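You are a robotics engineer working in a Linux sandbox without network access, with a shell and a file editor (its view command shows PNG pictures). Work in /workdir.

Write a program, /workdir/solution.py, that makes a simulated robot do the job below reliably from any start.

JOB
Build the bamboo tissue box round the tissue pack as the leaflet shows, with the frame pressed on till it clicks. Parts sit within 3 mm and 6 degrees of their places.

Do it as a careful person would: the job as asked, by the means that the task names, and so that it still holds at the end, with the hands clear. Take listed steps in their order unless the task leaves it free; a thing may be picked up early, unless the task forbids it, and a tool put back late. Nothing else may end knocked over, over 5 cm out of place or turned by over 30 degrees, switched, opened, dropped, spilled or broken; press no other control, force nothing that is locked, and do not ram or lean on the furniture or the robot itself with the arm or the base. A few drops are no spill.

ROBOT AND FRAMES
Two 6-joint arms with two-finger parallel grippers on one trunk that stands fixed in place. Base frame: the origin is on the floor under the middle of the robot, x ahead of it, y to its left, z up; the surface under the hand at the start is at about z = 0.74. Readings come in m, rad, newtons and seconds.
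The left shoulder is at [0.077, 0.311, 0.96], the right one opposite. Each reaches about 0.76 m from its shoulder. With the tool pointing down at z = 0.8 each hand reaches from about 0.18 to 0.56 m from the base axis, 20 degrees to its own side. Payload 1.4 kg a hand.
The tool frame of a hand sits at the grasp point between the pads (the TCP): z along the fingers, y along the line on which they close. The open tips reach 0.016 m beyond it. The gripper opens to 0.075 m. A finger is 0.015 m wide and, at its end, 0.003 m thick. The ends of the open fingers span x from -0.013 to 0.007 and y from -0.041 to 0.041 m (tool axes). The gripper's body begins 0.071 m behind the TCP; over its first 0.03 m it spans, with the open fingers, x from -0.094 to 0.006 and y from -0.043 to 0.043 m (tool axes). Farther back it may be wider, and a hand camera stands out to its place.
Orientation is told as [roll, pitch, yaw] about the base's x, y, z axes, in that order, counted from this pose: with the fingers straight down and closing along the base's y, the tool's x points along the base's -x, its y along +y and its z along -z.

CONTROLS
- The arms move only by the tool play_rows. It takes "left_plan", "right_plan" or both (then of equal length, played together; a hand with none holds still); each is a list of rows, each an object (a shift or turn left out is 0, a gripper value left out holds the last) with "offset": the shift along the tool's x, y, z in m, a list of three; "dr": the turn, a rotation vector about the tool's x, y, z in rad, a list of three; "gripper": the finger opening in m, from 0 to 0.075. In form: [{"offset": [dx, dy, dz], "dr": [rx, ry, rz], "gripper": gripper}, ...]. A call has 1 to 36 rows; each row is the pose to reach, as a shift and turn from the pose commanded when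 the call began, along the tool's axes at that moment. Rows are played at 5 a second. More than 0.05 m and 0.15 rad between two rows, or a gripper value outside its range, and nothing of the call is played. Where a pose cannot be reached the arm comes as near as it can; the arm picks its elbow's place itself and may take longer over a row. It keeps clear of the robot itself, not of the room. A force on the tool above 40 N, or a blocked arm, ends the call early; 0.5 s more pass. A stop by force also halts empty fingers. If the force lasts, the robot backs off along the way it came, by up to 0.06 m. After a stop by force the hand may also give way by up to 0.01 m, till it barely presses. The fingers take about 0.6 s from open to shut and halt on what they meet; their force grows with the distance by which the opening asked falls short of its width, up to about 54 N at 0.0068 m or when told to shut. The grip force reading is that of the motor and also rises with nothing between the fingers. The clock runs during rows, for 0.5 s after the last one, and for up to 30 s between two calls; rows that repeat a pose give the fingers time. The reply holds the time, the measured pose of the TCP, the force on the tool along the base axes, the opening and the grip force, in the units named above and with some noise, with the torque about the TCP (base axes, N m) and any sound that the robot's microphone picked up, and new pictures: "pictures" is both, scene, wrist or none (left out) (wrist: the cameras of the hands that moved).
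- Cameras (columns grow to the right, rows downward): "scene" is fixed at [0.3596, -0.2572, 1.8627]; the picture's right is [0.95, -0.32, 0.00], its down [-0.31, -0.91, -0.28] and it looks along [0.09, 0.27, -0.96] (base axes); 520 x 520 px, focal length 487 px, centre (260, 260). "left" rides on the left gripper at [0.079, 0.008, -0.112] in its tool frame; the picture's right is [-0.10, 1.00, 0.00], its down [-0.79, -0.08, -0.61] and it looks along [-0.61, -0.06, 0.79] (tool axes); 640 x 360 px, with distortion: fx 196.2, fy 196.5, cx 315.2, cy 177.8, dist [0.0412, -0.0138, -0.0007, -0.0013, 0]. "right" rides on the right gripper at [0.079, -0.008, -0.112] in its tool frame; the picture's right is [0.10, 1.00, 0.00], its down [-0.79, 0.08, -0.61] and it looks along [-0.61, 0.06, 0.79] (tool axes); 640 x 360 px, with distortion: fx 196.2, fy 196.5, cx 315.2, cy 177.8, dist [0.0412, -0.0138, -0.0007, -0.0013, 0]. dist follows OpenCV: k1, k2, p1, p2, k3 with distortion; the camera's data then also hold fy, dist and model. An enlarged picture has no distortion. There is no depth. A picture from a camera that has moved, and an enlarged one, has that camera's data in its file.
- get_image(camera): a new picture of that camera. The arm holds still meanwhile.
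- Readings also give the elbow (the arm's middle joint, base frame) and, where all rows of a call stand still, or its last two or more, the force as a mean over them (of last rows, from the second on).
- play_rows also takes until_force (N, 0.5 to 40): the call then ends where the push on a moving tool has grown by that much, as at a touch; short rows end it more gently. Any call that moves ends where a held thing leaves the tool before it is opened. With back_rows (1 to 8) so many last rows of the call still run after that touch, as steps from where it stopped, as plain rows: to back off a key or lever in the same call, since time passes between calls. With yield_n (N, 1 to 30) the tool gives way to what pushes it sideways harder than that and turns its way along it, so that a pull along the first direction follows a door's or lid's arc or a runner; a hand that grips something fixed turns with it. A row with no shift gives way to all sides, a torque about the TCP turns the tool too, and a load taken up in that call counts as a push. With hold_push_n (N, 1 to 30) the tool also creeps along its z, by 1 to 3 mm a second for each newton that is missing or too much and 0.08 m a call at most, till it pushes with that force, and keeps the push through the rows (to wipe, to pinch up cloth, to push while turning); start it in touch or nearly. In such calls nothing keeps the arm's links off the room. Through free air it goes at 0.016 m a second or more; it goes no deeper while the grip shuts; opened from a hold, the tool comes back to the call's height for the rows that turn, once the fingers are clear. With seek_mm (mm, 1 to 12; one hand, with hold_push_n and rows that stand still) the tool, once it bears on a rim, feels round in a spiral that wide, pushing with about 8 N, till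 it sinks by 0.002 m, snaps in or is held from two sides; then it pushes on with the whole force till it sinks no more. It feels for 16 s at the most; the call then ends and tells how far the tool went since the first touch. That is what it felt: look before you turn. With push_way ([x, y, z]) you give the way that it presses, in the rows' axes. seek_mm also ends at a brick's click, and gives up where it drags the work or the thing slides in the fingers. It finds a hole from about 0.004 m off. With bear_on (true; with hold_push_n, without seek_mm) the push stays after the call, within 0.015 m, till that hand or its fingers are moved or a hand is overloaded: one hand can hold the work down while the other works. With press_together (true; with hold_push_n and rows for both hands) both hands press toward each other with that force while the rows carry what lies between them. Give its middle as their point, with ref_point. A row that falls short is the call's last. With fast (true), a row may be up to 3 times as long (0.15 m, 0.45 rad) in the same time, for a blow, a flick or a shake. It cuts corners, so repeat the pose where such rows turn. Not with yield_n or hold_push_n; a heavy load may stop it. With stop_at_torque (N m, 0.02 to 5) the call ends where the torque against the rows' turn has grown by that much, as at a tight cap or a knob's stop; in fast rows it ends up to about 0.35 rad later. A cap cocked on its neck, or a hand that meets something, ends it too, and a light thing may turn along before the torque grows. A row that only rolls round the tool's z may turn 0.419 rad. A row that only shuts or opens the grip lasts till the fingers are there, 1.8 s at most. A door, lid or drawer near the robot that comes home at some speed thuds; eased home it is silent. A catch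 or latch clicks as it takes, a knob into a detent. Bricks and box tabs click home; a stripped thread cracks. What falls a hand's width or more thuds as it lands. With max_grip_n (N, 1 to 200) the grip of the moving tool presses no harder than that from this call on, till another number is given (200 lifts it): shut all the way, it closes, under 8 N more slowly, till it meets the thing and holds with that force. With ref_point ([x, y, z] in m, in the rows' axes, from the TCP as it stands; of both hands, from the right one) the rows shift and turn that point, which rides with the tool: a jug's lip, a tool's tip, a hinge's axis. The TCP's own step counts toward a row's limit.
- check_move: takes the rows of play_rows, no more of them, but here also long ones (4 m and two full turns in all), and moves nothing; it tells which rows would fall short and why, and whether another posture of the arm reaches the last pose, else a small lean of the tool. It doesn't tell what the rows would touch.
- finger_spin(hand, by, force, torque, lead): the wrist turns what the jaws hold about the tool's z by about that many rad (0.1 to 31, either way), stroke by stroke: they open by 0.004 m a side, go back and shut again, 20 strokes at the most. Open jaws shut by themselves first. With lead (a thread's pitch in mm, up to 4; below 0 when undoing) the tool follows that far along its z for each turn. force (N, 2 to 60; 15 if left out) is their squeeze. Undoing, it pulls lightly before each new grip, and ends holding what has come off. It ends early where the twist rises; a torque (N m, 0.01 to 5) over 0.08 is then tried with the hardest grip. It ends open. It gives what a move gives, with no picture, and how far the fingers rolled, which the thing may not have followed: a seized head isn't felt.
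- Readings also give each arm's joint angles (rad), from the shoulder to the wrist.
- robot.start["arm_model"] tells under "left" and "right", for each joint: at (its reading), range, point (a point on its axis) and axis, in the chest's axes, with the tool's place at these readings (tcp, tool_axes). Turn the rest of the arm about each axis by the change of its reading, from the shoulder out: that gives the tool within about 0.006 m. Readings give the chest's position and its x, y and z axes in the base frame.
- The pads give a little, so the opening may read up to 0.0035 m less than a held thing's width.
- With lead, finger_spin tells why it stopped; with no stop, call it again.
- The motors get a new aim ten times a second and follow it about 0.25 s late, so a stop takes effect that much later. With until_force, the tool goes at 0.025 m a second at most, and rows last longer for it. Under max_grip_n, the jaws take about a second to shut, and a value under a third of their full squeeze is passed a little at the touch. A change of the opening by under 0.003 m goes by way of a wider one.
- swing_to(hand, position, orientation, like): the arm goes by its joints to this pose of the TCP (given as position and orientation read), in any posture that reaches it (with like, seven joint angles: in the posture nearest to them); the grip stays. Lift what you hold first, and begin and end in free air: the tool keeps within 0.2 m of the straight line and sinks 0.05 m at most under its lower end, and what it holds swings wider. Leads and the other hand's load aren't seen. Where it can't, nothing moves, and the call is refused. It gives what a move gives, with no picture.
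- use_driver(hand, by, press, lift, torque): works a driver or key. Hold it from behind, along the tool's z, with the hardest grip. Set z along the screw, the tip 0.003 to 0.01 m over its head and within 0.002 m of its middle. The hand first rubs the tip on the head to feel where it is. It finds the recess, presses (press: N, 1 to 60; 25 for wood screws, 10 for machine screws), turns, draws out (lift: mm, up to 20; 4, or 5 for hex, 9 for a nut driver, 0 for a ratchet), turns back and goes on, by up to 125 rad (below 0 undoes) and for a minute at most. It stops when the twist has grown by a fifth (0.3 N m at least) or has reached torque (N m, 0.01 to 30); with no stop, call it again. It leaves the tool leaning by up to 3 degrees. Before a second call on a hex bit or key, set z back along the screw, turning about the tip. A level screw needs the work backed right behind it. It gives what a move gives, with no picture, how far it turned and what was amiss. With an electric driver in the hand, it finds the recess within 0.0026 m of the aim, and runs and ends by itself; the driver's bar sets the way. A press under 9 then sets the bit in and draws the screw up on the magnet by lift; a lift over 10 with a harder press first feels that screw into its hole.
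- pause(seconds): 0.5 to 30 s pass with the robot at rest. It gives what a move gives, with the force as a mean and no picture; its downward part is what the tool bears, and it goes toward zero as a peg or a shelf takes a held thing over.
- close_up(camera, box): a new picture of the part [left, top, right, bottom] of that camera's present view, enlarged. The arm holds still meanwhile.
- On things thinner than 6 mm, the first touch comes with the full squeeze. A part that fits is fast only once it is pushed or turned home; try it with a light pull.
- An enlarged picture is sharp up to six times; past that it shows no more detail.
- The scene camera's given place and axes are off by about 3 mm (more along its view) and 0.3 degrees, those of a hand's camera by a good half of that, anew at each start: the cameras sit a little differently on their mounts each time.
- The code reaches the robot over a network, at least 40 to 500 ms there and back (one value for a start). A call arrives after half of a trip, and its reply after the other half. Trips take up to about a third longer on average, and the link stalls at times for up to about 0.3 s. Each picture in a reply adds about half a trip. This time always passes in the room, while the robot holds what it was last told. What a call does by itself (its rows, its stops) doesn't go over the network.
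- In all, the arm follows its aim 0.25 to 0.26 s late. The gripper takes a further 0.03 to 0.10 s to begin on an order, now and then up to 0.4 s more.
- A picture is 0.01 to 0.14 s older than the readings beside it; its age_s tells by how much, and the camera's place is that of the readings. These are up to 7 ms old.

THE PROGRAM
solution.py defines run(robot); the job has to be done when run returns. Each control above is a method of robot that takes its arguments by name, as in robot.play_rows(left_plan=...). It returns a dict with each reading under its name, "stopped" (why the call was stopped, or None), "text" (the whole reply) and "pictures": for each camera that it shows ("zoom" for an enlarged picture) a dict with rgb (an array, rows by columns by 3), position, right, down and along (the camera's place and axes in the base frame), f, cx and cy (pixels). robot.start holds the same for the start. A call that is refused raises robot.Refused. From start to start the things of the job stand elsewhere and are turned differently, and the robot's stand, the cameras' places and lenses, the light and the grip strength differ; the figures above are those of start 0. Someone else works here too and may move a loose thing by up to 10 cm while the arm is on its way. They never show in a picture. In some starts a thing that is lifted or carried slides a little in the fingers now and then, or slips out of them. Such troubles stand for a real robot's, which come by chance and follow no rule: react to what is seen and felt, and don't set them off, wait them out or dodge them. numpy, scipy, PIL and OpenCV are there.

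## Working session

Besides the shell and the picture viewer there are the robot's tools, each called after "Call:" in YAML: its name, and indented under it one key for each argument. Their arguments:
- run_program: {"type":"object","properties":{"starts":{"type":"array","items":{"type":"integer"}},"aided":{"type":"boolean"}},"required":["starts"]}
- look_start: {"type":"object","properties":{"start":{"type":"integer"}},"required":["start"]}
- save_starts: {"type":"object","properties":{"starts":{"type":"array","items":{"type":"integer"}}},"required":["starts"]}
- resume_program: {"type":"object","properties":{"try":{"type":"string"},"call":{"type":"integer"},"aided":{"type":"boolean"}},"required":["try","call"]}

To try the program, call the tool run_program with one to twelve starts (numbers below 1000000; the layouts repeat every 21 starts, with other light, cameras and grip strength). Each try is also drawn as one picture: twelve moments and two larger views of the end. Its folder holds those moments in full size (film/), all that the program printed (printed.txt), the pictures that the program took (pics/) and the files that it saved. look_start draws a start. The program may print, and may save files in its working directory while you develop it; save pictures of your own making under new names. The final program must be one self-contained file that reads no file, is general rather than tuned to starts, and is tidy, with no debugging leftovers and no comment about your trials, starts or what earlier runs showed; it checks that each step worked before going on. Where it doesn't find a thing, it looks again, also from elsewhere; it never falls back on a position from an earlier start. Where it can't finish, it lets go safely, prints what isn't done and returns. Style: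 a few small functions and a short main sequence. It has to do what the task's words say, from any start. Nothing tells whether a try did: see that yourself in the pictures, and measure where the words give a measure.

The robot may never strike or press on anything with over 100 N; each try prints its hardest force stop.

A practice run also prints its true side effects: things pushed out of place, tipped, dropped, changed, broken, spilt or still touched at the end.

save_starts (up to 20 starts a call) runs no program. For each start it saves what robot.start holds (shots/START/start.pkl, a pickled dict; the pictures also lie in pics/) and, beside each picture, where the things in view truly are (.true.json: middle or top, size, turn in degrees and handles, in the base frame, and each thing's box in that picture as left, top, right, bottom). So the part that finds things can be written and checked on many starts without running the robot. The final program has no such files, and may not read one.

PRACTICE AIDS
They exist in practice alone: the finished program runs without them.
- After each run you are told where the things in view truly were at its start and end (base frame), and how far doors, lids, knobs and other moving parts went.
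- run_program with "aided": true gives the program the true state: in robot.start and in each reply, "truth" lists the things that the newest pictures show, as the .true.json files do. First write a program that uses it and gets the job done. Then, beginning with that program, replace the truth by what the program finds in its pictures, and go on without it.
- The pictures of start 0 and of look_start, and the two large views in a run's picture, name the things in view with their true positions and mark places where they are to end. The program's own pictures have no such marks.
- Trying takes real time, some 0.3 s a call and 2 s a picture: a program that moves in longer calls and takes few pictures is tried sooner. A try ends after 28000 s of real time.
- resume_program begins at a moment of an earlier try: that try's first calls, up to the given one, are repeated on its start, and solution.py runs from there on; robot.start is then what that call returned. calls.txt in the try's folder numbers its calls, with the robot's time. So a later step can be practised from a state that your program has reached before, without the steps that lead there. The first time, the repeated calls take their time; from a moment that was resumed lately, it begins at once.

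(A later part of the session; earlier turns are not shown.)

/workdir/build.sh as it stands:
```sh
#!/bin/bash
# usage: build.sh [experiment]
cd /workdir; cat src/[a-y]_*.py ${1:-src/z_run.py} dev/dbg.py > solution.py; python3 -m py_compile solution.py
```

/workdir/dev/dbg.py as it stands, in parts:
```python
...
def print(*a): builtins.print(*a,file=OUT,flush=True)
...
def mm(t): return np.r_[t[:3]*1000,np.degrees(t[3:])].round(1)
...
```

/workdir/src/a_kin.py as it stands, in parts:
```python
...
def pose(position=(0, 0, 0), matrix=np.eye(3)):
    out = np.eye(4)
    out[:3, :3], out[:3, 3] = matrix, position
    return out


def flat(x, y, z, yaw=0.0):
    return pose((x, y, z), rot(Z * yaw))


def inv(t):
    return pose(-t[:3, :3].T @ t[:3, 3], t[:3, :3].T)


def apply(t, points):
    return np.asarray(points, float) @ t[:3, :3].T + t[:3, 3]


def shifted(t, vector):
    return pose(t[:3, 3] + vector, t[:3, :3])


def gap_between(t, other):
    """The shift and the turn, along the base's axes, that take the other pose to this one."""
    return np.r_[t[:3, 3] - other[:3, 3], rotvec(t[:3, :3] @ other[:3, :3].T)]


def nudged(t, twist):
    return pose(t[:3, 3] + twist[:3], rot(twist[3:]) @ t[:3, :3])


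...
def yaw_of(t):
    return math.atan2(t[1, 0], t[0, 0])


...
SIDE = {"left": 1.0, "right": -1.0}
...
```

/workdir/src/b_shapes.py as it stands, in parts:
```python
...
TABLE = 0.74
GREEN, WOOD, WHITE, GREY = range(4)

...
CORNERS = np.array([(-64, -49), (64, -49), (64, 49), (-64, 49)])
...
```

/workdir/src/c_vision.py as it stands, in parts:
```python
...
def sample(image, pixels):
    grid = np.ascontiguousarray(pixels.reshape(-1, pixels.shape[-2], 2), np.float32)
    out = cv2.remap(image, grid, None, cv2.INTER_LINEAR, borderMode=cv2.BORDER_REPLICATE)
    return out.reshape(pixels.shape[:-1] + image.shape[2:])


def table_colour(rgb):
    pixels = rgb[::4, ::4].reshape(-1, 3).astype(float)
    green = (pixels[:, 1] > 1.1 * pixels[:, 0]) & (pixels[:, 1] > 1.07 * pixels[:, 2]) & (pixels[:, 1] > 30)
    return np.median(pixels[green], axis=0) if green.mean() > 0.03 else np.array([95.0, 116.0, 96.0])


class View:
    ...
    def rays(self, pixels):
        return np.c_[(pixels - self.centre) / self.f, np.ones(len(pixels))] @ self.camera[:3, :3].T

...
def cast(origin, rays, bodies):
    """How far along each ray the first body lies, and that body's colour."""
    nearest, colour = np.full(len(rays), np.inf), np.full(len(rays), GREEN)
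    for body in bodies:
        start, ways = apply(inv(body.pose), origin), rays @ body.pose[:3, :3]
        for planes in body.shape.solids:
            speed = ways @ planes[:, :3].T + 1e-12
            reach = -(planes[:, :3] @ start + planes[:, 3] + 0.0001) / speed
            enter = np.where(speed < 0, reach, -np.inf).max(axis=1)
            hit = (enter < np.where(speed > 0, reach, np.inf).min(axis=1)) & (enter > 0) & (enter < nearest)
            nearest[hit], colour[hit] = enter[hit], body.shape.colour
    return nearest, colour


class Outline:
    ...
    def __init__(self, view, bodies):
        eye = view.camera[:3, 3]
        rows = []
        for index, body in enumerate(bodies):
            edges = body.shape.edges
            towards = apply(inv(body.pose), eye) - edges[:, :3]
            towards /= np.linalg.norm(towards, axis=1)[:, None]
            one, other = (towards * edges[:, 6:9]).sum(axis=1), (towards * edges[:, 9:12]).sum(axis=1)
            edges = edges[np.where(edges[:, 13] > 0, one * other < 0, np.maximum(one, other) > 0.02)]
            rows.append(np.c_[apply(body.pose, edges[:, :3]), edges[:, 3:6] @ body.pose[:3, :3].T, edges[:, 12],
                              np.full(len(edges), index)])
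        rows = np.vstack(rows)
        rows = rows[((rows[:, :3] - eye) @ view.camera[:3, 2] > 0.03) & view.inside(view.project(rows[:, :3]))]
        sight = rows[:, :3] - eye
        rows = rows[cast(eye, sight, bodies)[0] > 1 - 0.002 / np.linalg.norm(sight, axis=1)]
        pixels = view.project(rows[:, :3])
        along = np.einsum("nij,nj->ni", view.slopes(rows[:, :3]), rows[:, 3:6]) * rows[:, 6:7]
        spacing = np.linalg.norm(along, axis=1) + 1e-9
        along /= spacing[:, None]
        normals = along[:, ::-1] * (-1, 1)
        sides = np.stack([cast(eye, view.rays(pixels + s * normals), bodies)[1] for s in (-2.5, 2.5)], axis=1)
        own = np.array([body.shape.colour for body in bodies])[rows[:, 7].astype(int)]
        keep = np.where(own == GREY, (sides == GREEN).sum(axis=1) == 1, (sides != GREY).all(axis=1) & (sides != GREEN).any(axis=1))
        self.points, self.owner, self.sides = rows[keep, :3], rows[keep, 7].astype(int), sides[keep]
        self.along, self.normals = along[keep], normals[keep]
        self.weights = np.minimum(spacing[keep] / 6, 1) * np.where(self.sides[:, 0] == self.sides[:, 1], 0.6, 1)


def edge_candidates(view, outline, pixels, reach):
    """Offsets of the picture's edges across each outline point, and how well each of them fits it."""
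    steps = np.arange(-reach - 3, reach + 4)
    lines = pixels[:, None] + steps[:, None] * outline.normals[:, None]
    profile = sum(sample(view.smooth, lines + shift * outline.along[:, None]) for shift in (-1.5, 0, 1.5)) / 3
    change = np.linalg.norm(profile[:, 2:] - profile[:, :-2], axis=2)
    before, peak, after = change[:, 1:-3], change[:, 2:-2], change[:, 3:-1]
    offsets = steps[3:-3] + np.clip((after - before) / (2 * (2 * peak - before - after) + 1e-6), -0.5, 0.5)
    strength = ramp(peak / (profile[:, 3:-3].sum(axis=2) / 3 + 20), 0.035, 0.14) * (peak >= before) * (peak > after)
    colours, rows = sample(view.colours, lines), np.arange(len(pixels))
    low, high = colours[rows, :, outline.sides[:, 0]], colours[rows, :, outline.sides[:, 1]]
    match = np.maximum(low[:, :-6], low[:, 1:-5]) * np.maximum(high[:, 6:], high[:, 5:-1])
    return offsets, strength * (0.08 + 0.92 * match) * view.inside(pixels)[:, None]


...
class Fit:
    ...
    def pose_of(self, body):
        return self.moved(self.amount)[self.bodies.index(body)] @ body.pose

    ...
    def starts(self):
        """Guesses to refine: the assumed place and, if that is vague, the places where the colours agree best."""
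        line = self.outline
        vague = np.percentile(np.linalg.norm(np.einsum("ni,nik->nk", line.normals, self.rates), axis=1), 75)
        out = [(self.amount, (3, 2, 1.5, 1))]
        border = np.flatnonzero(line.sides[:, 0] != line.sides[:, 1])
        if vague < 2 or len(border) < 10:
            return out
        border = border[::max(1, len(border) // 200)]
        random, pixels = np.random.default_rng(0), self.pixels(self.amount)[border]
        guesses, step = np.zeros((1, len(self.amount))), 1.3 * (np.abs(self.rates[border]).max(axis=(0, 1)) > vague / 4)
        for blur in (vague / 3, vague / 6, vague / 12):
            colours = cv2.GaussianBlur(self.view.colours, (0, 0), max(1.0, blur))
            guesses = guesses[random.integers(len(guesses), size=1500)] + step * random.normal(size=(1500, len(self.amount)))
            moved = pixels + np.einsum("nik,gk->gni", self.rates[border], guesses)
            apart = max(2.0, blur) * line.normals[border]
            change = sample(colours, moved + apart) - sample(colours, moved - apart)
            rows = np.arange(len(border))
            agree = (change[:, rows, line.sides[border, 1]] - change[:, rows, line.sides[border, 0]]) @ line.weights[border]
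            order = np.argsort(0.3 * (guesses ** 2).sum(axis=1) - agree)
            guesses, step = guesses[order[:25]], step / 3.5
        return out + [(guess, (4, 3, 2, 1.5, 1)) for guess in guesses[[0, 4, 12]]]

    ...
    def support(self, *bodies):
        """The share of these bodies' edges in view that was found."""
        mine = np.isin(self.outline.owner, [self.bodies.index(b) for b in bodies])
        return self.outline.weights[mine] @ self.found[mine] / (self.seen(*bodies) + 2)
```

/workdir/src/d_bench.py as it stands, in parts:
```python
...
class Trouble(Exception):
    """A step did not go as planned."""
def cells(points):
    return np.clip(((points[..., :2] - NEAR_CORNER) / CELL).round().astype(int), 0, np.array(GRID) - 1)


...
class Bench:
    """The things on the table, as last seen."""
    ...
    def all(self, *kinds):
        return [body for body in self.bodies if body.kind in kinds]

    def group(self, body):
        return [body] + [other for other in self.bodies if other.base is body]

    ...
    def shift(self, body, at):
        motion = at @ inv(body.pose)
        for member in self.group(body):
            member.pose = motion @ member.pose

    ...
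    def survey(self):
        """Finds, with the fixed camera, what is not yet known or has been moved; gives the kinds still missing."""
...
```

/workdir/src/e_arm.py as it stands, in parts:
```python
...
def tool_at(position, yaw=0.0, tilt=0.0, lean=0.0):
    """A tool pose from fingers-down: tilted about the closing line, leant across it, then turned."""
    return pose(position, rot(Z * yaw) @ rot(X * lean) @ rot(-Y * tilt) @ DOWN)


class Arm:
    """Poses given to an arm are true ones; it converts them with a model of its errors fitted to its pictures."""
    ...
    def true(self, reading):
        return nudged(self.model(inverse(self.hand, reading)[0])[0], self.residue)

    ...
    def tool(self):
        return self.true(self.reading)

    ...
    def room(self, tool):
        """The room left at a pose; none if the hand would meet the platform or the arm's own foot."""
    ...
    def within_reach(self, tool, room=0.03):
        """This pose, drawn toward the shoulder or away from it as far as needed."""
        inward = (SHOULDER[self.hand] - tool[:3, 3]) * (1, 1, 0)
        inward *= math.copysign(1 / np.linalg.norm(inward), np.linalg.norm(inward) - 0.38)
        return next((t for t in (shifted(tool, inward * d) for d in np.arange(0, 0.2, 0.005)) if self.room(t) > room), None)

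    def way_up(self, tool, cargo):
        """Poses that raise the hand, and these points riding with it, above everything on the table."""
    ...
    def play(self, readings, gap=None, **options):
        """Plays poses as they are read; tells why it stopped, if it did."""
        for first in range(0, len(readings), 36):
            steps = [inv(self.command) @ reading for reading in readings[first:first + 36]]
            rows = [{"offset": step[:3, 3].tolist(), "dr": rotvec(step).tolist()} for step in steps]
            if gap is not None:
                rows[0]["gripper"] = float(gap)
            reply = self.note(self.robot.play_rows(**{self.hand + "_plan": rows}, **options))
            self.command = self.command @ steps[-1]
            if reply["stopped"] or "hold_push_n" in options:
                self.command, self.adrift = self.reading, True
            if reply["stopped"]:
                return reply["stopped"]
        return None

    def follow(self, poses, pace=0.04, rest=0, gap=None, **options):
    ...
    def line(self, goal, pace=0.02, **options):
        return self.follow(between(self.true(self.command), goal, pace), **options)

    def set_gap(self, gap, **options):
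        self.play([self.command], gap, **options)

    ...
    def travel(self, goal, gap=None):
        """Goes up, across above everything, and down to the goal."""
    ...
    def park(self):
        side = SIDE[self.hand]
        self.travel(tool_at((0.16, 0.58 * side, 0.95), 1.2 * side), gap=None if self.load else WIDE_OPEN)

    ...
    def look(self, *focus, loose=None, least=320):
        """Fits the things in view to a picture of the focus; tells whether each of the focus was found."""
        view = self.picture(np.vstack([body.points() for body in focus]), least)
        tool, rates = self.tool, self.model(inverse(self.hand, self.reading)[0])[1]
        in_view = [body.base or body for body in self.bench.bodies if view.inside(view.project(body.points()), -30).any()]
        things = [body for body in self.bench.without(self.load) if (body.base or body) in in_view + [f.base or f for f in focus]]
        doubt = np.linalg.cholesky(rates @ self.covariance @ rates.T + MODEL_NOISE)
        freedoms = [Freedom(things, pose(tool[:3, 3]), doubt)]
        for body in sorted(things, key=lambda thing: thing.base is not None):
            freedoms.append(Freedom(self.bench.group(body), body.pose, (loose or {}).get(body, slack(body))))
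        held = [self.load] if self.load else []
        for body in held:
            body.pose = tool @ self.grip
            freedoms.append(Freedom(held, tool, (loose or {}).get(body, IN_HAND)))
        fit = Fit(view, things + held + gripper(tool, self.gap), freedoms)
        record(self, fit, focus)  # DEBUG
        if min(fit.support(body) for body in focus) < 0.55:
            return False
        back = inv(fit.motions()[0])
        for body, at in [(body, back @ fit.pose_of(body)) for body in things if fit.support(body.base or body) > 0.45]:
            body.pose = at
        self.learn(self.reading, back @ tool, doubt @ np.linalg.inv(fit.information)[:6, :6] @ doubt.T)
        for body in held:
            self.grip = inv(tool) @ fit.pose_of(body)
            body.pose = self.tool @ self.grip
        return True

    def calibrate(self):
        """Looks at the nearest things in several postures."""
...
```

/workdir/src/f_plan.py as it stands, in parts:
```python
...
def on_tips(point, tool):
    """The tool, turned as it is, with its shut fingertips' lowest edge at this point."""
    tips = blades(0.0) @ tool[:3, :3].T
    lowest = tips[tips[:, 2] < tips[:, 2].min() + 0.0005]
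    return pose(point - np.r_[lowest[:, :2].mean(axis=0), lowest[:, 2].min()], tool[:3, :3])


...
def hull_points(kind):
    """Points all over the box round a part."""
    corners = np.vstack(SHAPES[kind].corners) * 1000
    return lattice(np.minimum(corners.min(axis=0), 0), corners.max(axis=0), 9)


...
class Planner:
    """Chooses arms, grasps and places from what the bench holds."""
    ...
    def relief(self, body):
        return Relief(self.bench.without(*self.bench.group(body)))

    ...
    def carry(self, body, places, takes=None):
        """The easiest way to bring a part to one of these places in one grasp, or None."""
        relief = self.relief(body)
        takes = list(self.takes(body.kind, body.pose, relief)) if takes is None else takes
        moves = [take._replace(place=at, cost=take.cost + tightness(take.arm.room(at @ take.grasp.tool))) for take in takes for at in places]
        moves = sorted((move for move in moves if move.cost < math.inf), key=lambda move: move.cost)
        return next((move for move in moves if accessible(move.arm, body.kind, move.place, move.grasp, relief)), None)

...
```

```bash
cd /workdir && python3 - <<'EOF'
p='src/b_shapes.py'; s=open(p).read()
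s=s.replace("GREEN, WOOD, WHITE, GREY = range(4)","GREEN, WOOD, WHITE, GREY, BEYOND = range(5)")
open(p,'w').write(s)
p='src/c_vision.py'; s=open(p).read()
s=s.replace('''def table_colour(rgb):''','''def shades(colours, pixels):
    """Samples of a picture's colours; what lies beyond the bare table may have any of them."""
    out = sample(colours, pixels)
    return np.concatenate([out, np.maximum(out[..., GREEN, None], 0.6)], axis=-1)


def table_colour(rgb):''')
s=s.replace('''    nearest, colour = np.full(len(rays), np.inf), np.full(len(rays), GREEN)
''','''    ground = origin + rays * (TABLE - origin[2]) / np.minimum(rays[:, 2:], -1e-6)
    nearest, colour = np.full(len(rays), np.inf), np.where((np.abs(ground[:, :2] - (0.47, 0)) < (0.28, 0.55)).all(axis=1), GREEN, BEYOND)
''')
s=s.replace('''        keep = np.where(own == GREY, (sides == GREEN).sum(axis=1) == 1, (sides != GREY).all(axis=1) & (sides != GREEN).any(axis=1))
''','''        bare = np.isin(sides, (GREEN, BEYOND)).sum(axis=1)
        keep = np.where(own == GREY, bare == 1, (sides != GREY).all(axis=1) & (bare < 2))
''')
s=s.replace('''        self.weights = np.minimum(spacing[keep] / 6, 1) * np.where(self.sides[:, 0] == self.sides[:, 1], 0.6, 1)
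''','''        faint = (self.sides[:, 0] == self.sides[:, 1]) | (self.sides == BEYOND).any(axis=1)
        self.weights = np.minimum(spacing[keep] / 6, 1) * np.where(faint, 0.6, 1)
''')
s=s.replace("colours, rows = sample(view.colours, lines), np.arange(len(pixels))","colours, rows = shades(view.colours, lines), np.arange(len(pixels))")
s=s.replace("change = sample(colours, moved + apart) - sample(colours, moved - apart)","change = shades(colours, moved + apart) - shades(colours, moved - apart)")
open(p,'w').write(s)

p='src/e_arm.py'; s=open(p).read()
s=s.replace('''            if reply["stopped"] or "hold_push_n" in options:''','''            if reply["stopped"] or "hold_push_n" in options or "out of reach" in reply["text"]:''')
s=s.replace('''    def set_gap(self, gap, **options):''','''    def steer(self, goal, pace=0.004, **options):
        """Moves the command by as much as the hand still lacks to the goal."""
        return self.line(nudged(self.true(self.command), gap_between(goal, self.tool)), pace, **options)

    def home_in(self, goal, within, tries=4, **options):
        for _ in range(tries):
            miss = gap_between(goal, self.tool)
            if np.linalg.norm(miss[:3]) + 0.04 * np.linalg.norm(miss[3:]) < within:
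                break
            stopped = self.steer(goal, **options)
            print("      miss", mm(miss), "->", mm(gap_between(goal, self.tool)))  # DEBUG
            if stopped:
                return stopped
        return None

    def set_gap(self, gap, **options):''')
s=s.replace('''        for body, at in [(body, back @ fit.pose_of(body)) for body in things if fit.support(body.base or body) > 0.45]:
            body.pose = at
''','''        found = [body for body in things if body in focus or not body.base and fit.support(*self.bench.group(body)) > 0.45]
        for body, at in [(body, back @ fit.pose_of(body)) for body in sorted(found, key=lambda thing: thing.base is not None)]:
            self.bench.shift(body, at)
''')
s=s.replace('''        if min(fit.support(body) for body in focus) < 0.55:''','''        if min(fit.support(*self.bench.group(body)) for body in focus) < 0.55:''')
open(p,'w').write(s)
EOF
cat > src/g_steps.py <<'EOF'


# ---------------------------------------------------------------- handling one part

SQUEEZE = {"pack": 20}


def entry_height(kind, at, relief):
    """How far above this pose the part is clear of all that guides it."""
    points = apply(at, hull_points(kind))
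    rows, columns = cells(points).T
    return max(0.0, (relief.narrow[rows, columns] - points[:, 2]).max())


def above(arm, tool, height):
    return arm.within_reach(shifted(tool, Z * height), 0.01)


def pick(planner, body, move):
    arm, grasp = move.arm, move.grasp
    arm.travel(arm.way_up(body.pose @ grasp.tool, np.zeros((0, 3)))[-1], gap=grasp.gap)
    if not arm.look(body.base or body, least=400):
        raise Trouble(f"the {body.kind} is not where it was")
    for height in (0.03, 0.0):
        goal = body.pose @ grasp.tool
        if height:
            arm.follow([t for t in arm.way_up(goal, np.zeros((0, 3)))[::-1] if t[2, 3] > goal[2, 3] + height - 0.001] or [arm.tool], pace=0.02, rest=1)
            if not arm.look(body):
                raise Trouble(f"the {body.kind} is not where it was")
            arm.home_in(above(arm, body.pose @ grasp.tool, height - 0.003), 0.002)
        elif arm.home_in(goal, 0.001, until_force=12):
            raise Trouble(f"the fingers met something above the {body.kind}")
    arm.set_gap(0.0, max_grip_n=SQUEEZE.get(body.kind, 200))
    if not max(0.0005, grasp.width - 0.006) < arm.gap < grasp.width + 0.004:
        raise Trouble(f"the fingers did not close on the {body.kind}")
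    lift = entry_height(body.kind, body.pose, planner.relief(body)) + 0.008
    arm.load, arm.grip, body.base = body, inv(grasp.tool), None
    arm.line(shifted(arm.true(arm.command), Z * lift), pace=0.005)
    arm.look(body)


def release(arm, body, gap):
    arm.load = None
    arm.set_gap(gap)
    arm.line(above(arm, arm.true(arm.command), 0.03), pace=0.01)


def set_down(planner, body, move):
    arm = move.arm
    arm.travel(above(arm, move.place @ inv(arm.grip), 0.015))
    arm.look(body)
    arm.steer(shifted(move.place, -Z * 0.001) @ inv(arm.grip), until_force=8)
    release(arm, body, move.grasp.gap)
    body.pose = flat(*body.pose[:2, 3], TABLE, yaw_of(body.pose))
    arm.look(body, loose={body: (0.003, 0.003, 0, 0, 0, 0.04)})


def seat(planner, body, move, base):
    arm, place = move.arm, inv(base.pose) @ move.place
    entry = entry_height(body.kind, move.place, planner.relief(body))

    def goal(height):
        return shifted(base.pose @ place, Z * height) @ inv(arm.grip)

    arm.travel(above(arm, goal(entry), 0.015))
    for height in (0.008, 0.003, 0.003, 0.003):
        if not arm.look(base, body):
            raise Trouble("the box is not where it was")
        miss = gap_between(goal(entry + height), arm.tool)
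        print("   hover", mm(miss), "grip", mm(gap_between(arm.grip, inv(move.grasp.tool))))  # DEBUG
        if np.linalg.norm(miss[:2]) < 0.0004 and abs(miss[2]) < 0.002 and np.linalg.norm(miss[3:]) < 0.01:
            break
        arm.home_in(goal(entry + height), 0.0004)
    depth = entry - 0.004
    while True:
        stopped = arm.steer(goal(max(depth, 0.0)), pace=0.002 if depth > entry - 0.005 else 0.005, until_force=7)
        print("   down", stopped, mm(gap_between(arm.tool, goal(0))), arm.force)  # DEBUG
        if stopped or depth <= 0:
            break
        depth -= 0.025
    if arm.tool[2, 3] - goal(0)[2, 3] > 0.004 and body.kind not in ("frame", "lid"):
        way = (-Z @ arm.command[:3, :3]).tolist()
        arm.play([arm.command] * 4, hold_push_n=8, seek_mm=3, push_way=way)
        print("   sought", mm(gap_between(arm.tool, goal(0))), arm.force)  # DEBUG
        arm.steer(goal(0), until_force=7)
        print("   down", mm(gap_between(arm.tool, goal(0))), arm.force)  # DEBUG
    arm.look(base, body)
    print("   held at", mm(gap_between(body.pose, base.pose @ place)))  # DEBUG
    release(arm, body, move.grasp.gap)
    body.pose, body.base = base.pose @ place, base
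    ok = arm.look(base, body, loose={body: (0.002, 0.002, 0.002, 0.02, 0.02, 0.04)})
    print("SEATED", body.kind, ok, mm(gap_between(inv(base.pose) @ body.pose, place)))  # DEBUG
    body.pose = base.pose @ place
EOF
cat > dev/e7.py <<'EOF'

PLACES = {
    "pack": [[flat(0, 0, 0.014, k * math.pi) for k in (0, 1)]],
    "post": [[flat(x / 1000, y / 1000, 0.014, k * math.pi / 2)] for k, (x, y) in enumerate(CORNERS)],
    "plate": [[flat(0, 0, 0.064, k * math.pi) for k in (0, 1)]],
    "short": [[flat(x, 0, 0.014, k * math.pi / 2) for k in (1, 3)] for x in (-0.064, 0.064)],
    "long": [[flat(0, y, 0.014, k * math.pi) for k in (0, 1)] for y in (-0.049, 0.049)],
    "frame": [[flat(0, 0, 0.089, k * math.pi) for k in (0, 1)]],
    "lid": [[flat(0, 0, 0.093, k * math.pi) for k in (0, 1)]],
}
def run(robot):
    bench=Bench(robot); arms=[Arm(robot,bench,h) for h in SIDE]; P=Planner(bench,arms)
    for a in arms: a.park()
    print(bench.survey())
    for a in arms: a.calibrate(); a.park()
    board=bench.all('board')[0]; last=[None]
    def use(m):
        print('MOVE',m.arm.hand,round(m.cost,2),m.grasp.tool[:3,3]*1000,'tilt',round(math.acos(min(1,-m.grasp.tool[2,2])),2))
        if last[0] not in (None,m.arm): last[0].park()
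        last[0]=m.arm
    rel=P.relief(board); sites=[flat(.3,0,TABLE,math.pi/4+k*math.pi/2) for k in range(4)]
    m=P.carry(board,sites); use(m); pick(P,board,m); set_down(P,board,m)
    for kind,slots in PLACES.items():
        slots=list(slots)
        while slots:
            opts=[(P.carry(b,[board.pose@p for p in s]),b,k) for b in bench.all(kind) if b.base is not board for k,s in enumerate(slots)]
            m,b,k=min((o for o in opts if o[0]),key=lambda o:o[0].cost); slots.pop(k)
            print('=====',kind); use(m); pick(P,b,m); seat(P,b,m,board)
            if kind=='frame':
                arm=m.arm; arm.set_gap(0)
                for x,y in ((0,.0495),(0,-.0495)):
                    C=[on_tips(apply(b.pose,(x,y,.012)),tool_at((0,0,0),yaw_of(b.pose)+k*math.pi/2)) for k in range(4)]
                    T=max(C,key=lambda t:arm.room(shifted(t,Z*.02))); arm.travel(above(arm,T,.015)); arm.look(board); arm.home_in(shifted(T,Z*.008),.001)
                    for d in (0,.003,.006,.009,.012,.015):
                        s=arm.line(shifted(T,-Z*d),pace=.002,rest=2); print('   press',d,s,mm(gap_between(arm.tool,T)),arm.force,arm.heard)
                        if s or arm.force[2]>28: break
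                    arm.line(shifted(T,Z*.02))
                    ok = arm.look(board, b, loose={b: (0.002, 0.002, 0.002, 0.02, 0.02, 0.04)}); print('FRAME',mm(gap_between(inv(board.pose)@b.pose,flat(0,0,.089,round((yaw_of(b.pose)-yaw_of(board.pose))/math.pi)*math.pi))))
    for a in arms: a.park()
EOF
./build.sh dev/e7.py
```

```text
(no output)
```

Call:
run_program:
  starts: [18,14,6]

```text
start 18: the program ran to its end; ended at 127 s after 40 calls; force stops 0; side effects: none; picture: runs/010_start18/film.png
truly, at the start (base frame, m): floor board middle [0.46, 0.102, 0.751], turned 74.0 degrees; grooved post middle [0.496, 0.41, 0.794], turned -87.0 degrees; grooved post middle [0.499, 0.355, 0.794], turned 3.0 degrees; grooved post middle [0.502, 0.3, 0.794], turned 3.0 degrees; grooved post middle [0.506, 0.245, 0.794], turned 93.0 degrees; short panel middle [0.452, -0.095, 0.783], turned -90.0 degrees; short panel middle [0.494, -0.095, 0.783], turned -90.0 degrees; long panel middle [0.536, -0.095, 0.783], turned -90.0 degrees; long panel middle [0.578, -0.095, 0.783], turned -90.0 degrees; tissue pack middle [0.683, 0.308, 0.765], turned -18.0 degrees; press plate middle [0.609, 0.494, 0.745], turned 78.0 degrees; slotted lid middle [0.664, 0.148, 0.747], turned 69.0 degrees; box frame middle [0.582, -0.296, 0.746], turned 143.0 degrees; panel rack middle [0.515, -0.095, 0.75], turned -90.0 degrees; post stand middle [0.501, 0.328, 0.749], turned -87.0 degrees
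truly, at the end (base frame, m): floor board middle [0.395, 0.133, 0.751], turned 74.0 degrees; grooved post middle [0.496, 0.41, 0.794], turned -87.0 degrees; grooved post middle [0.499, 0.355, 0.794], turned 3.0 degrees; grooved post middle [0.502, 0.3, 0.794], turned 3.0 degrees; grooved post middle [0.506, 0.245, 0.794], turned 93.0 degrees; short panel middle [0.452, -0.095, 0.783], turned -90.0 degrees; short panel middle [0.494, -0.095, 0.783], turned -90.0 degrees; long panel middle [0.536, -0.095, 0.783], turned -90.0 degrees; long panel middle [0.578, -0.095, 0.783], turned -90.0 degrees; tissue pack middle [0.683, 0.308, 0.765], turned -18.0 degrees; press plate middle [0.609, 0.494, 0.745], turned 78.0 degrees; slotted lid middle [0.664, 0.148, 0.747], turned 69.0 degrees; box frame middle [0.582, -0.296, 0.746], turned 143.0 degrees; panel rack middle [0.515, -0.095, 0.75], turned -90.0 degrees; post stand middle [0.501, 0.328, 0.749], turned -87.0 degrees
Traceback (most recent call last):
  File "solution.py", line 1352, in run
    try: _run(Rec(robot))
         ~~~~^^^^^^^^^^^^
  File "solution.py", line 1300, in run
    m=P.carry(board,sites); use(m); pick(P,board,m); set_down(P,board,m)
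                                    ~~~~^^^^^^^^^^^
  File "solution.py", line 1214, in pick
    raise Trouble(f"the {body.kind} is not where it was")
<run_path>.Trouble: the board is not where it was

start 14: the program ran to its end; ended at 187 s after 93 calls; force stops 0; side effects: none; picture: runs/010_start14/film.png
truly, at the start (base frame, m): floor board middle [0.385, -0.03, 0.751], turned 101.0 degrees; grooved post middle [0.465, 0.427, 0.794], turned -90.0 degrees; grooved post middle [0.465, 0.372, 0.794], turned 0.0 degrees; grooved post middle [0.465, 0.317, 0.794], turned 0.0 degrees; grooved post middle [0.465, 0.262, 0.794], turned 90.0 degrees; short panel middle [0.537, -0.106, 0.783], turned -60.0 degrees; short panel middle [0.574, -0.085, 0.783], turned -60.0 degrees; long panel middle [0.61, -0.064, 0.783], turned -60.0 degrees; long panel middle [0.647, -0.043, 0.783], turned -60.0 degrees; tissue pack middle [0.422, 0.159, 0.765], turned 140.0 degrees; press plate middle [0.546, 0.309, 0.745], turned 88.0 degrees; slotted lid middle [0.649, 0.379, 0.747], turned -88.0 degrees; box frame middle [0.549, -0.305, 0.746], turned 20.0 degrees; panel rack middle [0.592, -0.074, 0.75], turned -60.0 degrees; post stand middle [0.465, 0.345, 0.749], turned -90.0 degrees
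truly, at the end (base frame, m): floor board middle [0.296, 0.001, 0.751], turned 135.0 degrees; grooved post middle [0.465, 0.427, 0.794], turned -90.0 degrees; grooved post middle [0.465, 0.372, 0.794], turned 0.0 degrees; grooved post middle [0.465, 0.317, 0.794], turned 0.0 degrees; grooved post middle [0.465, 0.262, 0.794], turned 90.0 degrees; short panel middle [0.537, -0.106, 0.783], turned -60.0 degrees; short panel middle [0.574, -0.085, 0.783], turned -60.0 degrees; long panel middle [0.61, -0.064, 0.783], turned -60.0 degrees; long panel middle [0.647, -0.043, 0.783], turned -60.0 degrees; tissue pack middle [0.293, 0.004, 0.784], turned 131.0 degrees; press plate middle [0.546, 0.309, 0.745], turned 88.0 degrees; slotted lid middle [0.649, 0.379, 0.747], turned -88.0 degrees; box frame middle [0.549, -0.305, 0.746], turned 20.0 degrees; panel rack middle [0.592, -0.074, 0.75], turned -60.0 degrees; post stand middle [0.465, 0.345, 0.749], turned -90.0 degrees
^^^
  File "solution.py", line 1206, in pick
    arm.travel(arm.way_up(body.pose @ grasp.tool, np.zeros((0, 3)))[-1], gap=grasp.gap)
    ~~~~~~~~~~^^^^^^^^^^^^^^^^^^^^^^^^^^^^^^^^^^^^^^^^^^^^^^^^^^^^^^^^^^^^^^^^^^^^^^^^^
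  File "solution.py", line 941, in travel
    stopped = self.follow(up[2::2] + up[-1:] + across + down[-1:] + down[-3:0:-2] + [goal, goal], gap=gap)
  File "solution.py", line 900, in follow
    raise Trouble(f"the way is out of reach {q} {room} {len(readings)} {len(poses)}")
<run_path>.Trouble: the way is out of reach [0.84 0.96 0.52 1.68 1.49 0.05] -0.14201121707784292 1 27

start 6: the program ran to its end; ended at 144 s after 54 calls; force stops 0; side effects: none; picture: runs/010_start6/film.png
truly, at the start (base frame, m): floor board middle [0.368, -0.034, 0.751], turned -152.0 degrees; grooved post middle [0.444, 0.27, 0.794], turned -103.0 degrees; grooved post middle [0.431, 0.217, 0.794], turned -13.0 degrees; grooved post middle [0.419, 0.163, 0.794], turned -13.0 degrees; grooved post middle [0.406, 0.11, 0.794], turned 77.0 degrees; short panel middle [0.412, -0.275, 0.783], turned -76.0 degrees; short panel middle [0.453, -0.265, 0.783], turned -76.0 degrees; long panel middle [0.493, -0.255, 0.783], turned -76.0 degrees; long panel middle [0.534, -0.245, 0.783], turned -76.0 degrees; tissue pack middle [0.645, 0.097, 0.765], turned 43.0 degrees; press plate middle [0.604, 0.245, 0.745], turned -12.0 degrees; slotted lid middle [0.623, -0.041, 0.747], turned -22.0 degrees; box frame middle [0.423, -0.499, 0.746], turned -74.0 degrees; panel rack middle [0.473, -0.26, 0.75], turned -76.0 degrees; post stand middle [0.425, 0.19, 0.749], turned -103.0 degrees
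truly, at the end (base frame, m): floor board middle [0.304, 0.006, 0.751], turned -135.0 degrees; grooved post middle [0.444, 0.27, 0.794], turned -103.0 degrees; grooved post middle [0.431, 0.217, 0.794], turned -13.0 degrees; grooved post middle [0.419, 0.163, 0.794], turned -13.0 degrees; grooved post middle [0.406, 0.11, 0.794], turned 77.0 degrees; short panel middle [0.412, -0.275, 0.783], turned -76.0 degrees; short panel middle [0.453, -0.265, 0.783], turned -76.0 degrees; long panel middle [0.493, -0.255, 0.783], turned -76.0 degrees; long panel middle [0.534, -0.245, 0.783], turned -76.0 degrees; tissue pack middle [0.645, 0.097, 0.765], turned 43.0 degrees; press plate middle [0.604, 0.245, 0.745], turned -12.0 degrees; slotted lid middle [0.623, -0.041, 0.747], turned -22.0 degrees; box frame middle [0.423, -0.499, 0.746], turned -74.0 degrees; post stand middle [0.425, 0.19, 0.749], turned -103.0 degrees; panel rack middle [0.473, -0.26, 0.75], turned -76.0 degrees
Traceback (most recent call last):
  File "solution.py", line 1352, in run
    try: _run(Rec(robot))
         ~~~~^^^^^^^^^^^^
  File "solution.py", line 1305, in run
    m,b,k=min((o for o in opts if o[0]),key=lambda o:o[0].cost); slots.pop(k)
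          ~~~^^^^^^^^^^^^^^^^^^^^^^^^^^^^^^^^^^^^^^^^^^^^^^^^^^
ValueError: min() iterable argument is empty
```

```bash
cd /workdir && for s in 18 14 6; do echo "== $s"; sed -n '/^MOVE/,$p' runs/010_start$s/out.txt | cut -c1-330; done
```

```text
== 18
MOVE left 0.0 [ 0.  33.  31.1] tilt 0.0
    #37 t123.4 play_ l n27  [0.4221, 0.1067, 0.8965] F [0.0, -0.3, 0.7] gap 0.0221 0.0 
  look011 l tool [ 0.3  0.7 -2.7  0.3 -0.5 -0. ] | board 0.96/181 [-0.8 -1.5  0.  -0.   0.   0.4]
    #39 t126.7 play_ l n8  [0.424, 0.1031, 0.8084] F [-0.4, -0.5, 0.7] gap 0.0221 0.0 
  look012 l tool [ 3.8  1.7 -0.5 -0.1 -0.1  0.1] | board 0.10/189 [-3.2 -1.8  0.  -0.   0.  -0.2]
Traceback (most recent call last):
  File "solution.py", line 1352, in run
    try: _run(Rec(robot))
         ~~~~^^^^^^^^^^^^
  File "solution.py", line 1300, in run
    m=P.carry(board,sites); use(m); pick(P,board,m); set_down(P,board,m)
                                    ~~~~^^^^^^^^^^^
  File "solution.py", line 1214, in pick
    raise Trouble(f"the {body.kind} is not where it was")
<run_path>.Trouble: the board is not where it was

real 137 cpu 38
== 14
MOVE left 0.0 [ 0.  33.  31.1] tilt 0.0
    #38 t122.5 play_ l n30  [0.3516, -0.027, 0.8919] F [1.8, -2.8, 0.7] gap 0.022 0.1 
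  look011 l tool [-0.7 -0.5 -2.7  0.  -0.4 -0.2] | board 0.96/210 [ 0.4 -0.9  0.  -0.   0.  -0.3]
    #40 t125.5 play_ l n8  [0.3547, -0.0309, 0.8072] F [0.1, 0.9, 0.6] gap 0.022 0.1 
  look012 l tool [ 1.1 -0.5 -0.   0.2 -0.2  0. ] | board 0.93/225 [-0.   0.1 -0.   0.  -0.   0. ]
    #42 t127.0 play_ l n2  [0.3517, -0.0293, 0.8019] F [3.1, -4.9, -0.8] gap 0.022 0.0 
      miss [-2.7  0.7 -4.1 -0.2 -0.1  0. ] -> [ 1.8 -0.6  1.4  0.   0.4  0.2]
    #43 t127.9 play_ l n1  [0.3543, -0.0302, 0.8044] F [1.5, -2.0, 0.2] gap 0.022 0.0 
      miss [ 1.8 -0.6  1.4  0.   0.4  0.2] -> [-0.9  0.4 -0.9 -0.1 -0.  -0.1]
    #44 t129.9 play_ l n7 {'until_force': 12} [0.3527, -0.0304, 0.7765] F [0.5, -0.5, 0.4] gap 0.022 0.1 
      miss [ -0.9   0.4 -27.9  -0.1  -0.   -0.1] -> [ 0.7 -0.  -0.1 -0.3 -0.1 -0. ]
    #45 t130.9 play_ l n1 {'max_grip_n': 200} [0.3522, -0.03, 0.776] F [3.7, -5.1, 0.3] gap 0.0048 58.1 
    #46 t132.0 play_ l n2  [0.3519, -0.0306, 0.7812] F [0.4, -1.3, -3.5] gap 0.0048 57.9 
  look013 l tool [-0.5  0.5  1.8  0.   0.5  0.1] | board 0.92/205 [ 0.4 -0.3  1.5 -0.2 -0.1 -0. ]
    #48 t137.4 play_ l n21  [0.2707, -0.0192, 0.789] F [1.4, 0.2, -1.3] gap 0.0048 58.5 
  look014 l tool [ 0.2 -0.5 -0.  -0.  -0.  -0.1] | board 0.88/205 [-0.  -0.  -0.2 -0.1  0.2  0.1]
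    #50 t140.0 play_ l n5 {'until_force': 8} [0.2705, -0.0173, 0.7762] F [1.4, -1.6, 2.4] gap 0.0048 57.8 ["stopped in row 5 (left hand): the force on the tool changed by as much as was asked; the commanded pose now lies on the row's line, as far along as the tool got"]
    #51 t141.1 play_ l n1  [0.2701, -0.0162, 0.7761] F [0.4, -1.5, -0.1] gap 0.0223 0.1 
    #52 t142.5 play_ l n4  [0.2695, -0.0157, 0.8051] F [0.2, -0.9, -0.8] gap 0.0223 0.0 
  look015 l tool [-0.1  0.3 -2.2 -0.  -0.1  0.1] | board 0.92/223 [ 0.3 -0.  -0.  -0.   0.   0.1]
===== pack
MOVE left 0.0 [ 0.   0.  37.6] tilt 0.0
    #54 t146.9 play_ l n14  [0.4212, 0.1643, 0.9022] F [-0.8, 0.8, -0.8] gap 0.075 0.0 
    #55 t147.8 swing l n0  [0.4216, 0.1633, 0.9017] F [-1.4, 1.4, -0.5] gap 0.075 0.0 
  look016 l tool [ 0.2 -0.2  2.5  0.1  0.   0. ] | pack 0.98/93 [-0.8  0.   0.   0.  -0.  -0. ]
    #57 t151.0 play_ l n8  [0.4207, 0.1614, 0.8089] F [-1.3, 0.4, 1.2] gap 0.075 0.0 
  look017 l tool [ 0.1  1.   0.9  0.   0.3 -0.1] | pack 0.98/123 [-0.3  0.1  0.   0.  -0.  -0.1]
    #59 t152.7 play_ l n2  [0.4202, 0.1611, 0.8046] F [-2.2, 1.2, 0.0] gap 0.075 0.2 
      miss [-0.5 -1.2 -4.7 -0.1 -0.1 -0.1] -> [ 0.4 -0.2 -0.2 -0.2 -0.2 -0. ]
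    #60 t154.7 play_ l n7 {'until_force': 12} [0.4214, 0.1602, 0.7768] F [-1.1, 1.2, 0.4] gap 0.075 0.1 
      miss [  0.4  -0.2 -27.2  -0.2  -0.2  -0. ] -> [-0.8  0.4  0.5 -0.   0.3 -0. ]
    #61 t155.6 play_ l n1 {'until_force': 12} [0.4213, 0.1605, 0.7769] F [-1.2, 0.1, 0.4] gap 0.075 0.0 
      miss [-0.8  0.4  0.5 -0.   0.3 -0. ] -> [-0.7  0.   0.4  0.3  0.  -0.1]
    #62 t156.4 play_ l n1 {'until_force': 12} [0.4202, 0.1596, 0.7778] F [-2.0, 0.5, -0.1] gap 0.075 0.0 
      miss [-0.7  0.   0.4  0.3  0.  -0.1] -> [ 0.4  1.  -0.4  0.  -0.3  0.2]
    #63 t157.2 play_ l n1 {'until_force': 12} [0.4201, 0.1614, 0.7767] F [0.8, 0.1, 0.1] gap 0.075 0.1 
      miss [ 0.4  1.  -0.4  0.  -0.3  0.2] -> [ 0.5 -0.9  0.6  0.1 -0.3 -0. ]
    #64 t159.2 play_ l n1 {'max_grip_n': 20} [0.4205, 0.1616, 0.7766] F [-0.7, 0.6, 0.2] gap 0.0575 16.2 
    #65 t160.3 play_ l n2  [0.4193, 0.1611, 0.7831] F [-1.2, 0.2, -1.4] gap 0.0577 15.8 
  look018 l tool [-0.5 -0.1 -0.5 -0.1  0.2 -0.1] | pack 0.96/82 [ 0.8 -0.6  0.8  0.1 -0.   0.1]
    #67 t165.0 play_ l n17  [0.2936, 0.0053, 0.8185] F [0.9, 0.1, 0.0] gap 0.0577 17.0 
  look019 l tool [ 0.6 -2.  -2.2  0.4 -0.6  0.4] | board 0.98/138 [ 0.9  1.8 -0.   0.   0.  -0.2] | pack 0.95/73 [ 0.1  0.1 -0.1 -0.   0.1  0.2]
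   hover [-0.4  4.  -6.4 -0.   0.6 -0.9] grip [-1.   0.2 -0.7 -0.   0.  -0.4]
    #69 t166.6 play_ l n2  [0.2936, 0.0093, 0.8115] F [-0.3, -1.3, -0.4] gap 0.0577 16.3 
      miss [-0.4  4.  -6.4 -0.   0.6 -0.9] -> [ 0.4  0.4  0.7 -0.4  0.4 -0.1]
    #70 t167.4 play_ l n1  [0.294, 0.009, 0.8127] F [-1.8, 2.3, -0.1] gap 0.0577 16.3 
      miss [ 0.4  0.4  0.7 -0.4  0.4 -0.1] -> [ 0.   0.7 -0.4 -0.2 -0.2 -0.2]
    #71 t168.2 play_ l n1  [0.2941, 0.0106, 0.811] F [0.5, -1.7, 0.1] gap 0.0577 17.3 
      miss [ 0.   0.7 -0.4 -0.2 -0.2 -0.2] -> [-0.1 -1.   1.3  0.1 -0.5  0.1]
    #72 t169.1 play_ l n1  [0.2938, 0.0093, 0.8119] F [0.6, -1.0, -1.4] gap 0.0577 17.0 
      miss [-0.1 -1.   1.3  0.1 -0.5  0.1] -> [ 0.2  0.4  0.3  0.3 -0.   0.1]
  look020 l tool [-0.1 -0.5 -0.6  0.4  0.1 -0.1] | board 0.94/137 [ 0.6  0.1 -0.  -0.  -0.   0. ] | pack 0.95/72 [ 0.   0.   0.  -0.   0.   0.1]
   hover [-0.   0.3 -4.4  0.  -0.1  0.2] grip [-1.   0.3 -0.7 -0.   0.1 -0.5]
    #74 t170.6 play_ l n2  [0.2937, 0.0092, 0.8083] F [0.3, -0.7, 0.5] gap 0.0577 16.0 
      miss [-0.   0.3 -4.4  0.  -0.1  0.2] -> [ 0.9  1.  -0.5 -0.3  0.1  0.2]
    #75 t171.4 play_ l n1  [0.2945, 0.0104, 0.8073] F [0.5, -0.1, -0.1] gap 0.0577 16.4 
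      miss [ 0.9  1.  -0.5 -0.3  0.1  0.2] -> [ 0.1 -0.2  0.4 -0.3  0.1 -0.1]
    #76 t172.3 play_ l n1  [0.2944, 0.0108, 0.8071] F [1.7, -1.7, -1.2] gap 0.0577 16.8 
      miss [ 0.1 -0.2  0.4 -0.3  0.1 -0.1] -> [ 0.2 -0.7  0.6  0.2  0.2 -0.2]
    #77 t173.1 play_ l n1  [0.2949, 0.0096, 0.8084] F [1.2, -1.3, -1.3] gap 0.0577 16.5 
      miss [ 0.2 -0.7  0.6  0.2  0.2 -0.2] -> [-0.3  0.6 -0.7 -0.1  0.1 -0.1]
  look021 l tool [ 0.3 -0.6  0.2  0.2 -0.  -0.1] | board 0.94/137 [ 0.3  0.1  0.   0.   0.  -0. ] | pack 0.94/73 [-0.  0. -0. -0.  0.  0.]
   hover [-1.2  0.5 -0.9 -0.2  0.1 -0.1] grip [-1.   0.3 -0.7  0.   0.1 -0.5]
    #79 t174.6 play_ l n1  [0.2943, 0.0107, 0.8064] F [0.8, -1.6, -0.2] gap 0.0577 16.5 
      miss [-1.2  0.5 -0.9 -0.2  0.1 -0.1] -> [ 0.4  0.1  1.1 -0.1 -0.1  0.4]
    #80 t175.4 play_ l n1  [0.2942, 0.0106, 0.8072] F [0.3, -0.2, -0.7] gap 0.0577 16.7 
      miss [ 0.4  0.1  1.1 -0.1 -0.1  0.4] -> [ 0.5  0.2  0.3 -0.1 -0.1 -0. ]
    #81 t176.3 play_ l n1  [0.2942, 0.0106, 0.8073] F [-0.2, -1.2, -2.3] gap 0.0577 16.7 
      miss [ 0.5  0.2  0.3 -0.1 -0.1 -0. ] -> [ 0.5  0.2  0.2 -0.  -0.1 -0. ]
    #82 t177.1 play_ l n1  [0.294, 0.0105, 0.8086] F [1.6, -1.3, -0.6] gap 0.0577 16.3 
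      miss [ 0.5  0.2  0.2 -0.  -0.1 -0. ] -> [ 0.7  0.3 -1.1  0.1  0.2 -0. ]
  look022 l tool [-0.1 -0.2 -0.2  0.2  0.1 -0. ] | board 0.88/135 [ 0.4 -0.   0.  -0.   0.  -0. ] | pack 0.94/73 [-0. -0.  0. -0.  0. -0.]
   hover [ 0.3 -0.3 -1.1  0.1  0.1  0. ] grip [-1.   0.2 -0.7  0.   0.1 -0.5]
    #84 t178.5 play_ l n1  [0.2951, 0.0104, 0.8081] F [-0.9, 1.3, -0.3] gap 0.0577 16.4 
      miss [ 0.3 -0.3 -1.1  0.1  0.1  0. ] -> [ 0.   0.5 -0.5  0.1  0.1 -0.1]
    #85 t179.3 play_ l n1  [0.295, 0.0103, 0.8071] F [-3.3, 3.4, 0.0] gap 0.0577 16.1 
      miss [ 0.   0.5 -0.5  0.1  0.1 -0.1] -> [ 0.1  0.6  0.6 -0.1 -0.1 -0.1]
    #86 t180.2 play_ l n1  [0.296, 0.0106, 0.8076] F [-1.5, 1.1, -0.1] gap 0.0577 16.4 
      miss [ 0.1  0.6  0.6 -0.1 -0.1 -0.1] -> [-0.9  0.3  0.  -0.1 -0.1 -0.2]
    #87 t181.0 play_ l n1  [0.294, 0.0121, 0.8068] F [1.3, -2.0, -1.1] gap 0.0577 16.7 
      miss [-0.9  0.3  0.  -0.1 -0.1 -0.2] -> [ 1.1 -1.2  0.8  0.   0.1  0.2]
    #88 t182.5 play_ l n4 {'until_force': 7} [0.296, 0.0106, 0.8035] F [-1.5, 1.3, 0.0] gap 0.0577 16.2 
   down None [ 0.9 -0.2  6.9 -0.1 -0.2 -0.1] [-1.5  1.3  0. ]
    #89 t183.6 play_ l n2 {'until_force': 7} [0.2962, 0.0102, 0.8006] F [-1.8, 1.7, 3.8] gap 0.0577 16.4 
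   down None [ 1.2 -0.5  3.9  0.2  0.2 -0.1] [-1.8  1.7  3.8]
  look023 l tool [ 0.2 -0.2  0.8  0.   0.  -0.1] | board 0.92/138 [ 0.  -0.2 -0.   0.   0.  -0.1] | pack 0.95/73 [ 0.  -0.   0.  -0.1 -0.  -0. ]
   held at [ 2.1  0.   5.   0.1  0.1 -0.1]
    #91 t185.1 play_ l n1  [0.2962, 0.0097, 0.8002] F [-0.5, 1.1, 1.0] gap 0.0746 0.1 
    #92 t186.6 play_ l n4  [0.3058, 0.0012, 0.8596] F [-1.8, 1.8, -0.5] gap 0.0746 0.1 
  look024 l tool [ 0.5  0.5 -0.7 -1.2 -0.1 -0. ] | board 0.98/158 [-0.4 -0.4 -0.   0.   0.  -0. ] | pack 0.98/118 [-1.1  0.9  1.9  3.6 -2.9 -3.2]
SEATED pack True [ 1.4 -0.4  1.9 -4.6 -0.5 -3.1]
===== post
MOVE left 0.0 [ 0.   0.  63.6] tilt 0.0
Traceback (most recent call last):
  File "solution.py", line 1352, in run
    try: _run(Rec(robot))
         ~~~~^^^^^^^^^^^^
  File "solution.py", line 1306, in run
    print('=====',kind); use(m); pick(P,b,m); seat(P,b,m,board)
                                 ~~~~^^^^^^^
  File "solution.py", line 1206, in pick
    arm.travel(arm.way_up(body.pose @ grasp.tool, np.zeros((0, 3)))[-1], gap=grasp.gap)
    ~~~~~~~~~~^^^^^^^^^^^^^^^^^^^^^^^^^^^^^^^^^^^^^^^^^^^^^^^^^^^^^^^^^^^^^^^^^^^^^^^^^
  File "solution.py", line 941, in travel
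    stopped = self.follow(up[2::2] + up[-1:] + across + down[-1:] + down[-3:0:-2] + [goal, goal], gap=gap)
  File "solution.py", line 900, in follow
    raise Trouble(f"the way is out of reach {q} {room} {len(readings)} {len(poses)}")
<run_path>.Trouble: the way is out of reach [0.84 0.96 0.52 1.68 1.49 0.05] -0.14201121707784292 1 27

real 209 cpu 46
== 6
MOVE left 0.0 [ 0.  33.  31.1] tilt 0.0
    #37 t122.6 play_ l n28  [0.3505, -0.0015, 0.893] F [-1.4, 1.0, -0.2] gap 0.0217 0.1 
  look011 l tool [ 0.   0.5 -1.5  0.1 -0.3  0.1] | board 0.97/206 [ 0.9 -0.7 -0.  -0.   0.  -0.1]
    #39 t125.7 play_ l n8  [0.3513, -0.0042, 0.8055] F [0.4, 0.9, 0.4] gap 0.0217 0.1 
  look012 l tool [ 1.9  0.2 -1.1 -0.1  0.1  0.1] | board 0.90/220 [ 0.5  0.  -0.  -0.  -0.   0. ]
    #41 t127.2 play_ l n1  [0.3508, -0.0034, 0.8027] F [-2.0, 0.8, 0.4] gap 0.0217 0.1 
      miss [-0.9  0.3 -2.7  0.   0.2 -0.3] -> [-0.7 -0.7  0.2 -0.2 -0.1  0.1]
    #42 t129.2 play_ l n7 {'until_force': 12} [0.3501, -0.0033, 0.7759] F [-3.8, 2.0, 1.2] gap 0.0217 0.0 
      miss [ -0.7  -0.7 -26.8  -0.2  -0.1   0.1] -> [-0.1 -1.1  0.1  0.1 -0.3  0.1]
    #43 t130.0 play_ l n1 {'until_force': 12} [0.3498, -0.0054, 0.7757] F [-1.0, 1.8, -0.2] gap 0.0217 0.1 
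      miss [-0.1 -1.1  0.1  0.1 -0.3  0.1] -> [ 0.2  1.1  0.2  0.3 -0.   0.1]
    #44 t130.8 play_ l n1 {'until_force': 12} [0.3503, -0.0055, 0.7762] F [1.1, 0.1, 0.6] gap 0.0217 0.0 
      miss [ 0.2  1.1  0.2  0.3 -0.   0.1] -> [-0.3  1.2 -0.3  0.1  0.2  0.2]
    #45 t131.7 play_ l n1 {'until_force': 12} [0.3494, -0.0037, 0.7746] F [1.7, -2.1, -0.5] gap 0.0216 0.1 
      miss [-0.3  1.2 -0.3  0.1  0.2  0.2] -> [ 0.6 -0.7  1.3  0.   0.  -0.2]
    #46 t132.7 play_ l n1 {'max_grip_n': 200} [0.3495, -0.0038, 0.7747] F [-0.2, -0.6, 0.5] gap 0.0053 58.4 
    #47 t133.7 play_ l n2  [0.3482, -0.0028, 0.7814] F [-0.3, 0.7, -1.8] gap 0.0053 57.9 
  look013 l tool [-1.3 -0.1  1.5  0.1  0.1 -0.1] | board 0.84/202 [ 0.7  0.4  1.9  0.1 -0.  -0.2]
    #49 t138.9 play_ l n19  [0.276, 0.0311, 0.7863] F [-2.3, 2.9, -0.3] gap 0.0053 58.1 
  look014 l tool [0. 0. 0. 0. 0. 0.] | board 0.84/202 [-0.   0.   0.   0.2  0.1  0.1]
    #51 t141.1 play_ l n4 {'until_force': 8} [0.277, 0.029, 0.7741] F [-1.6, 1.9, 0.5] gap 0.0053 57.6 ["stopped in row 4 (left hand): the force on the tool changed by as much as was asked; the commanded pose now lies on the row's line, as far along as the tool got"]
    #52 t142.1 play_ l n1  [0.278, 0.0276, 0.7743] F [0.6, 0.8, 0.9] gap 0.0224 0.0 
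    #53 t143.5 play_ l n4  [0.2785, 0.0282, 0.8029] F [0.2, 0.6, -2.1] gap 0.0224 0.1 
  look015 l tool [ 0.6 -0.1 -1.7 -0.2 -0.  -0.1] | board 0.89/218 [ 0.7 -0.6 -0.   0.  -0.  -0. ]
Traceback (most recent call last):
  File "solution.py", line 1352, in run
    try: _run(Rec(robot))
         ~~~~^^^^^^^^^^^^
  File "solution.py", line 1305, in run
    m,b,k=min((o for o in opts if o[0]),key=lambda o:o[0].cost); slots.pop(k)
          ~~~^^^^^^^^^^^^^^^^^^^^^^^^^^^^^^^^^^^^^^^^^^^^^^^^^^
ValueError: min() iterable argument is empty

real 161 cpu 41
```

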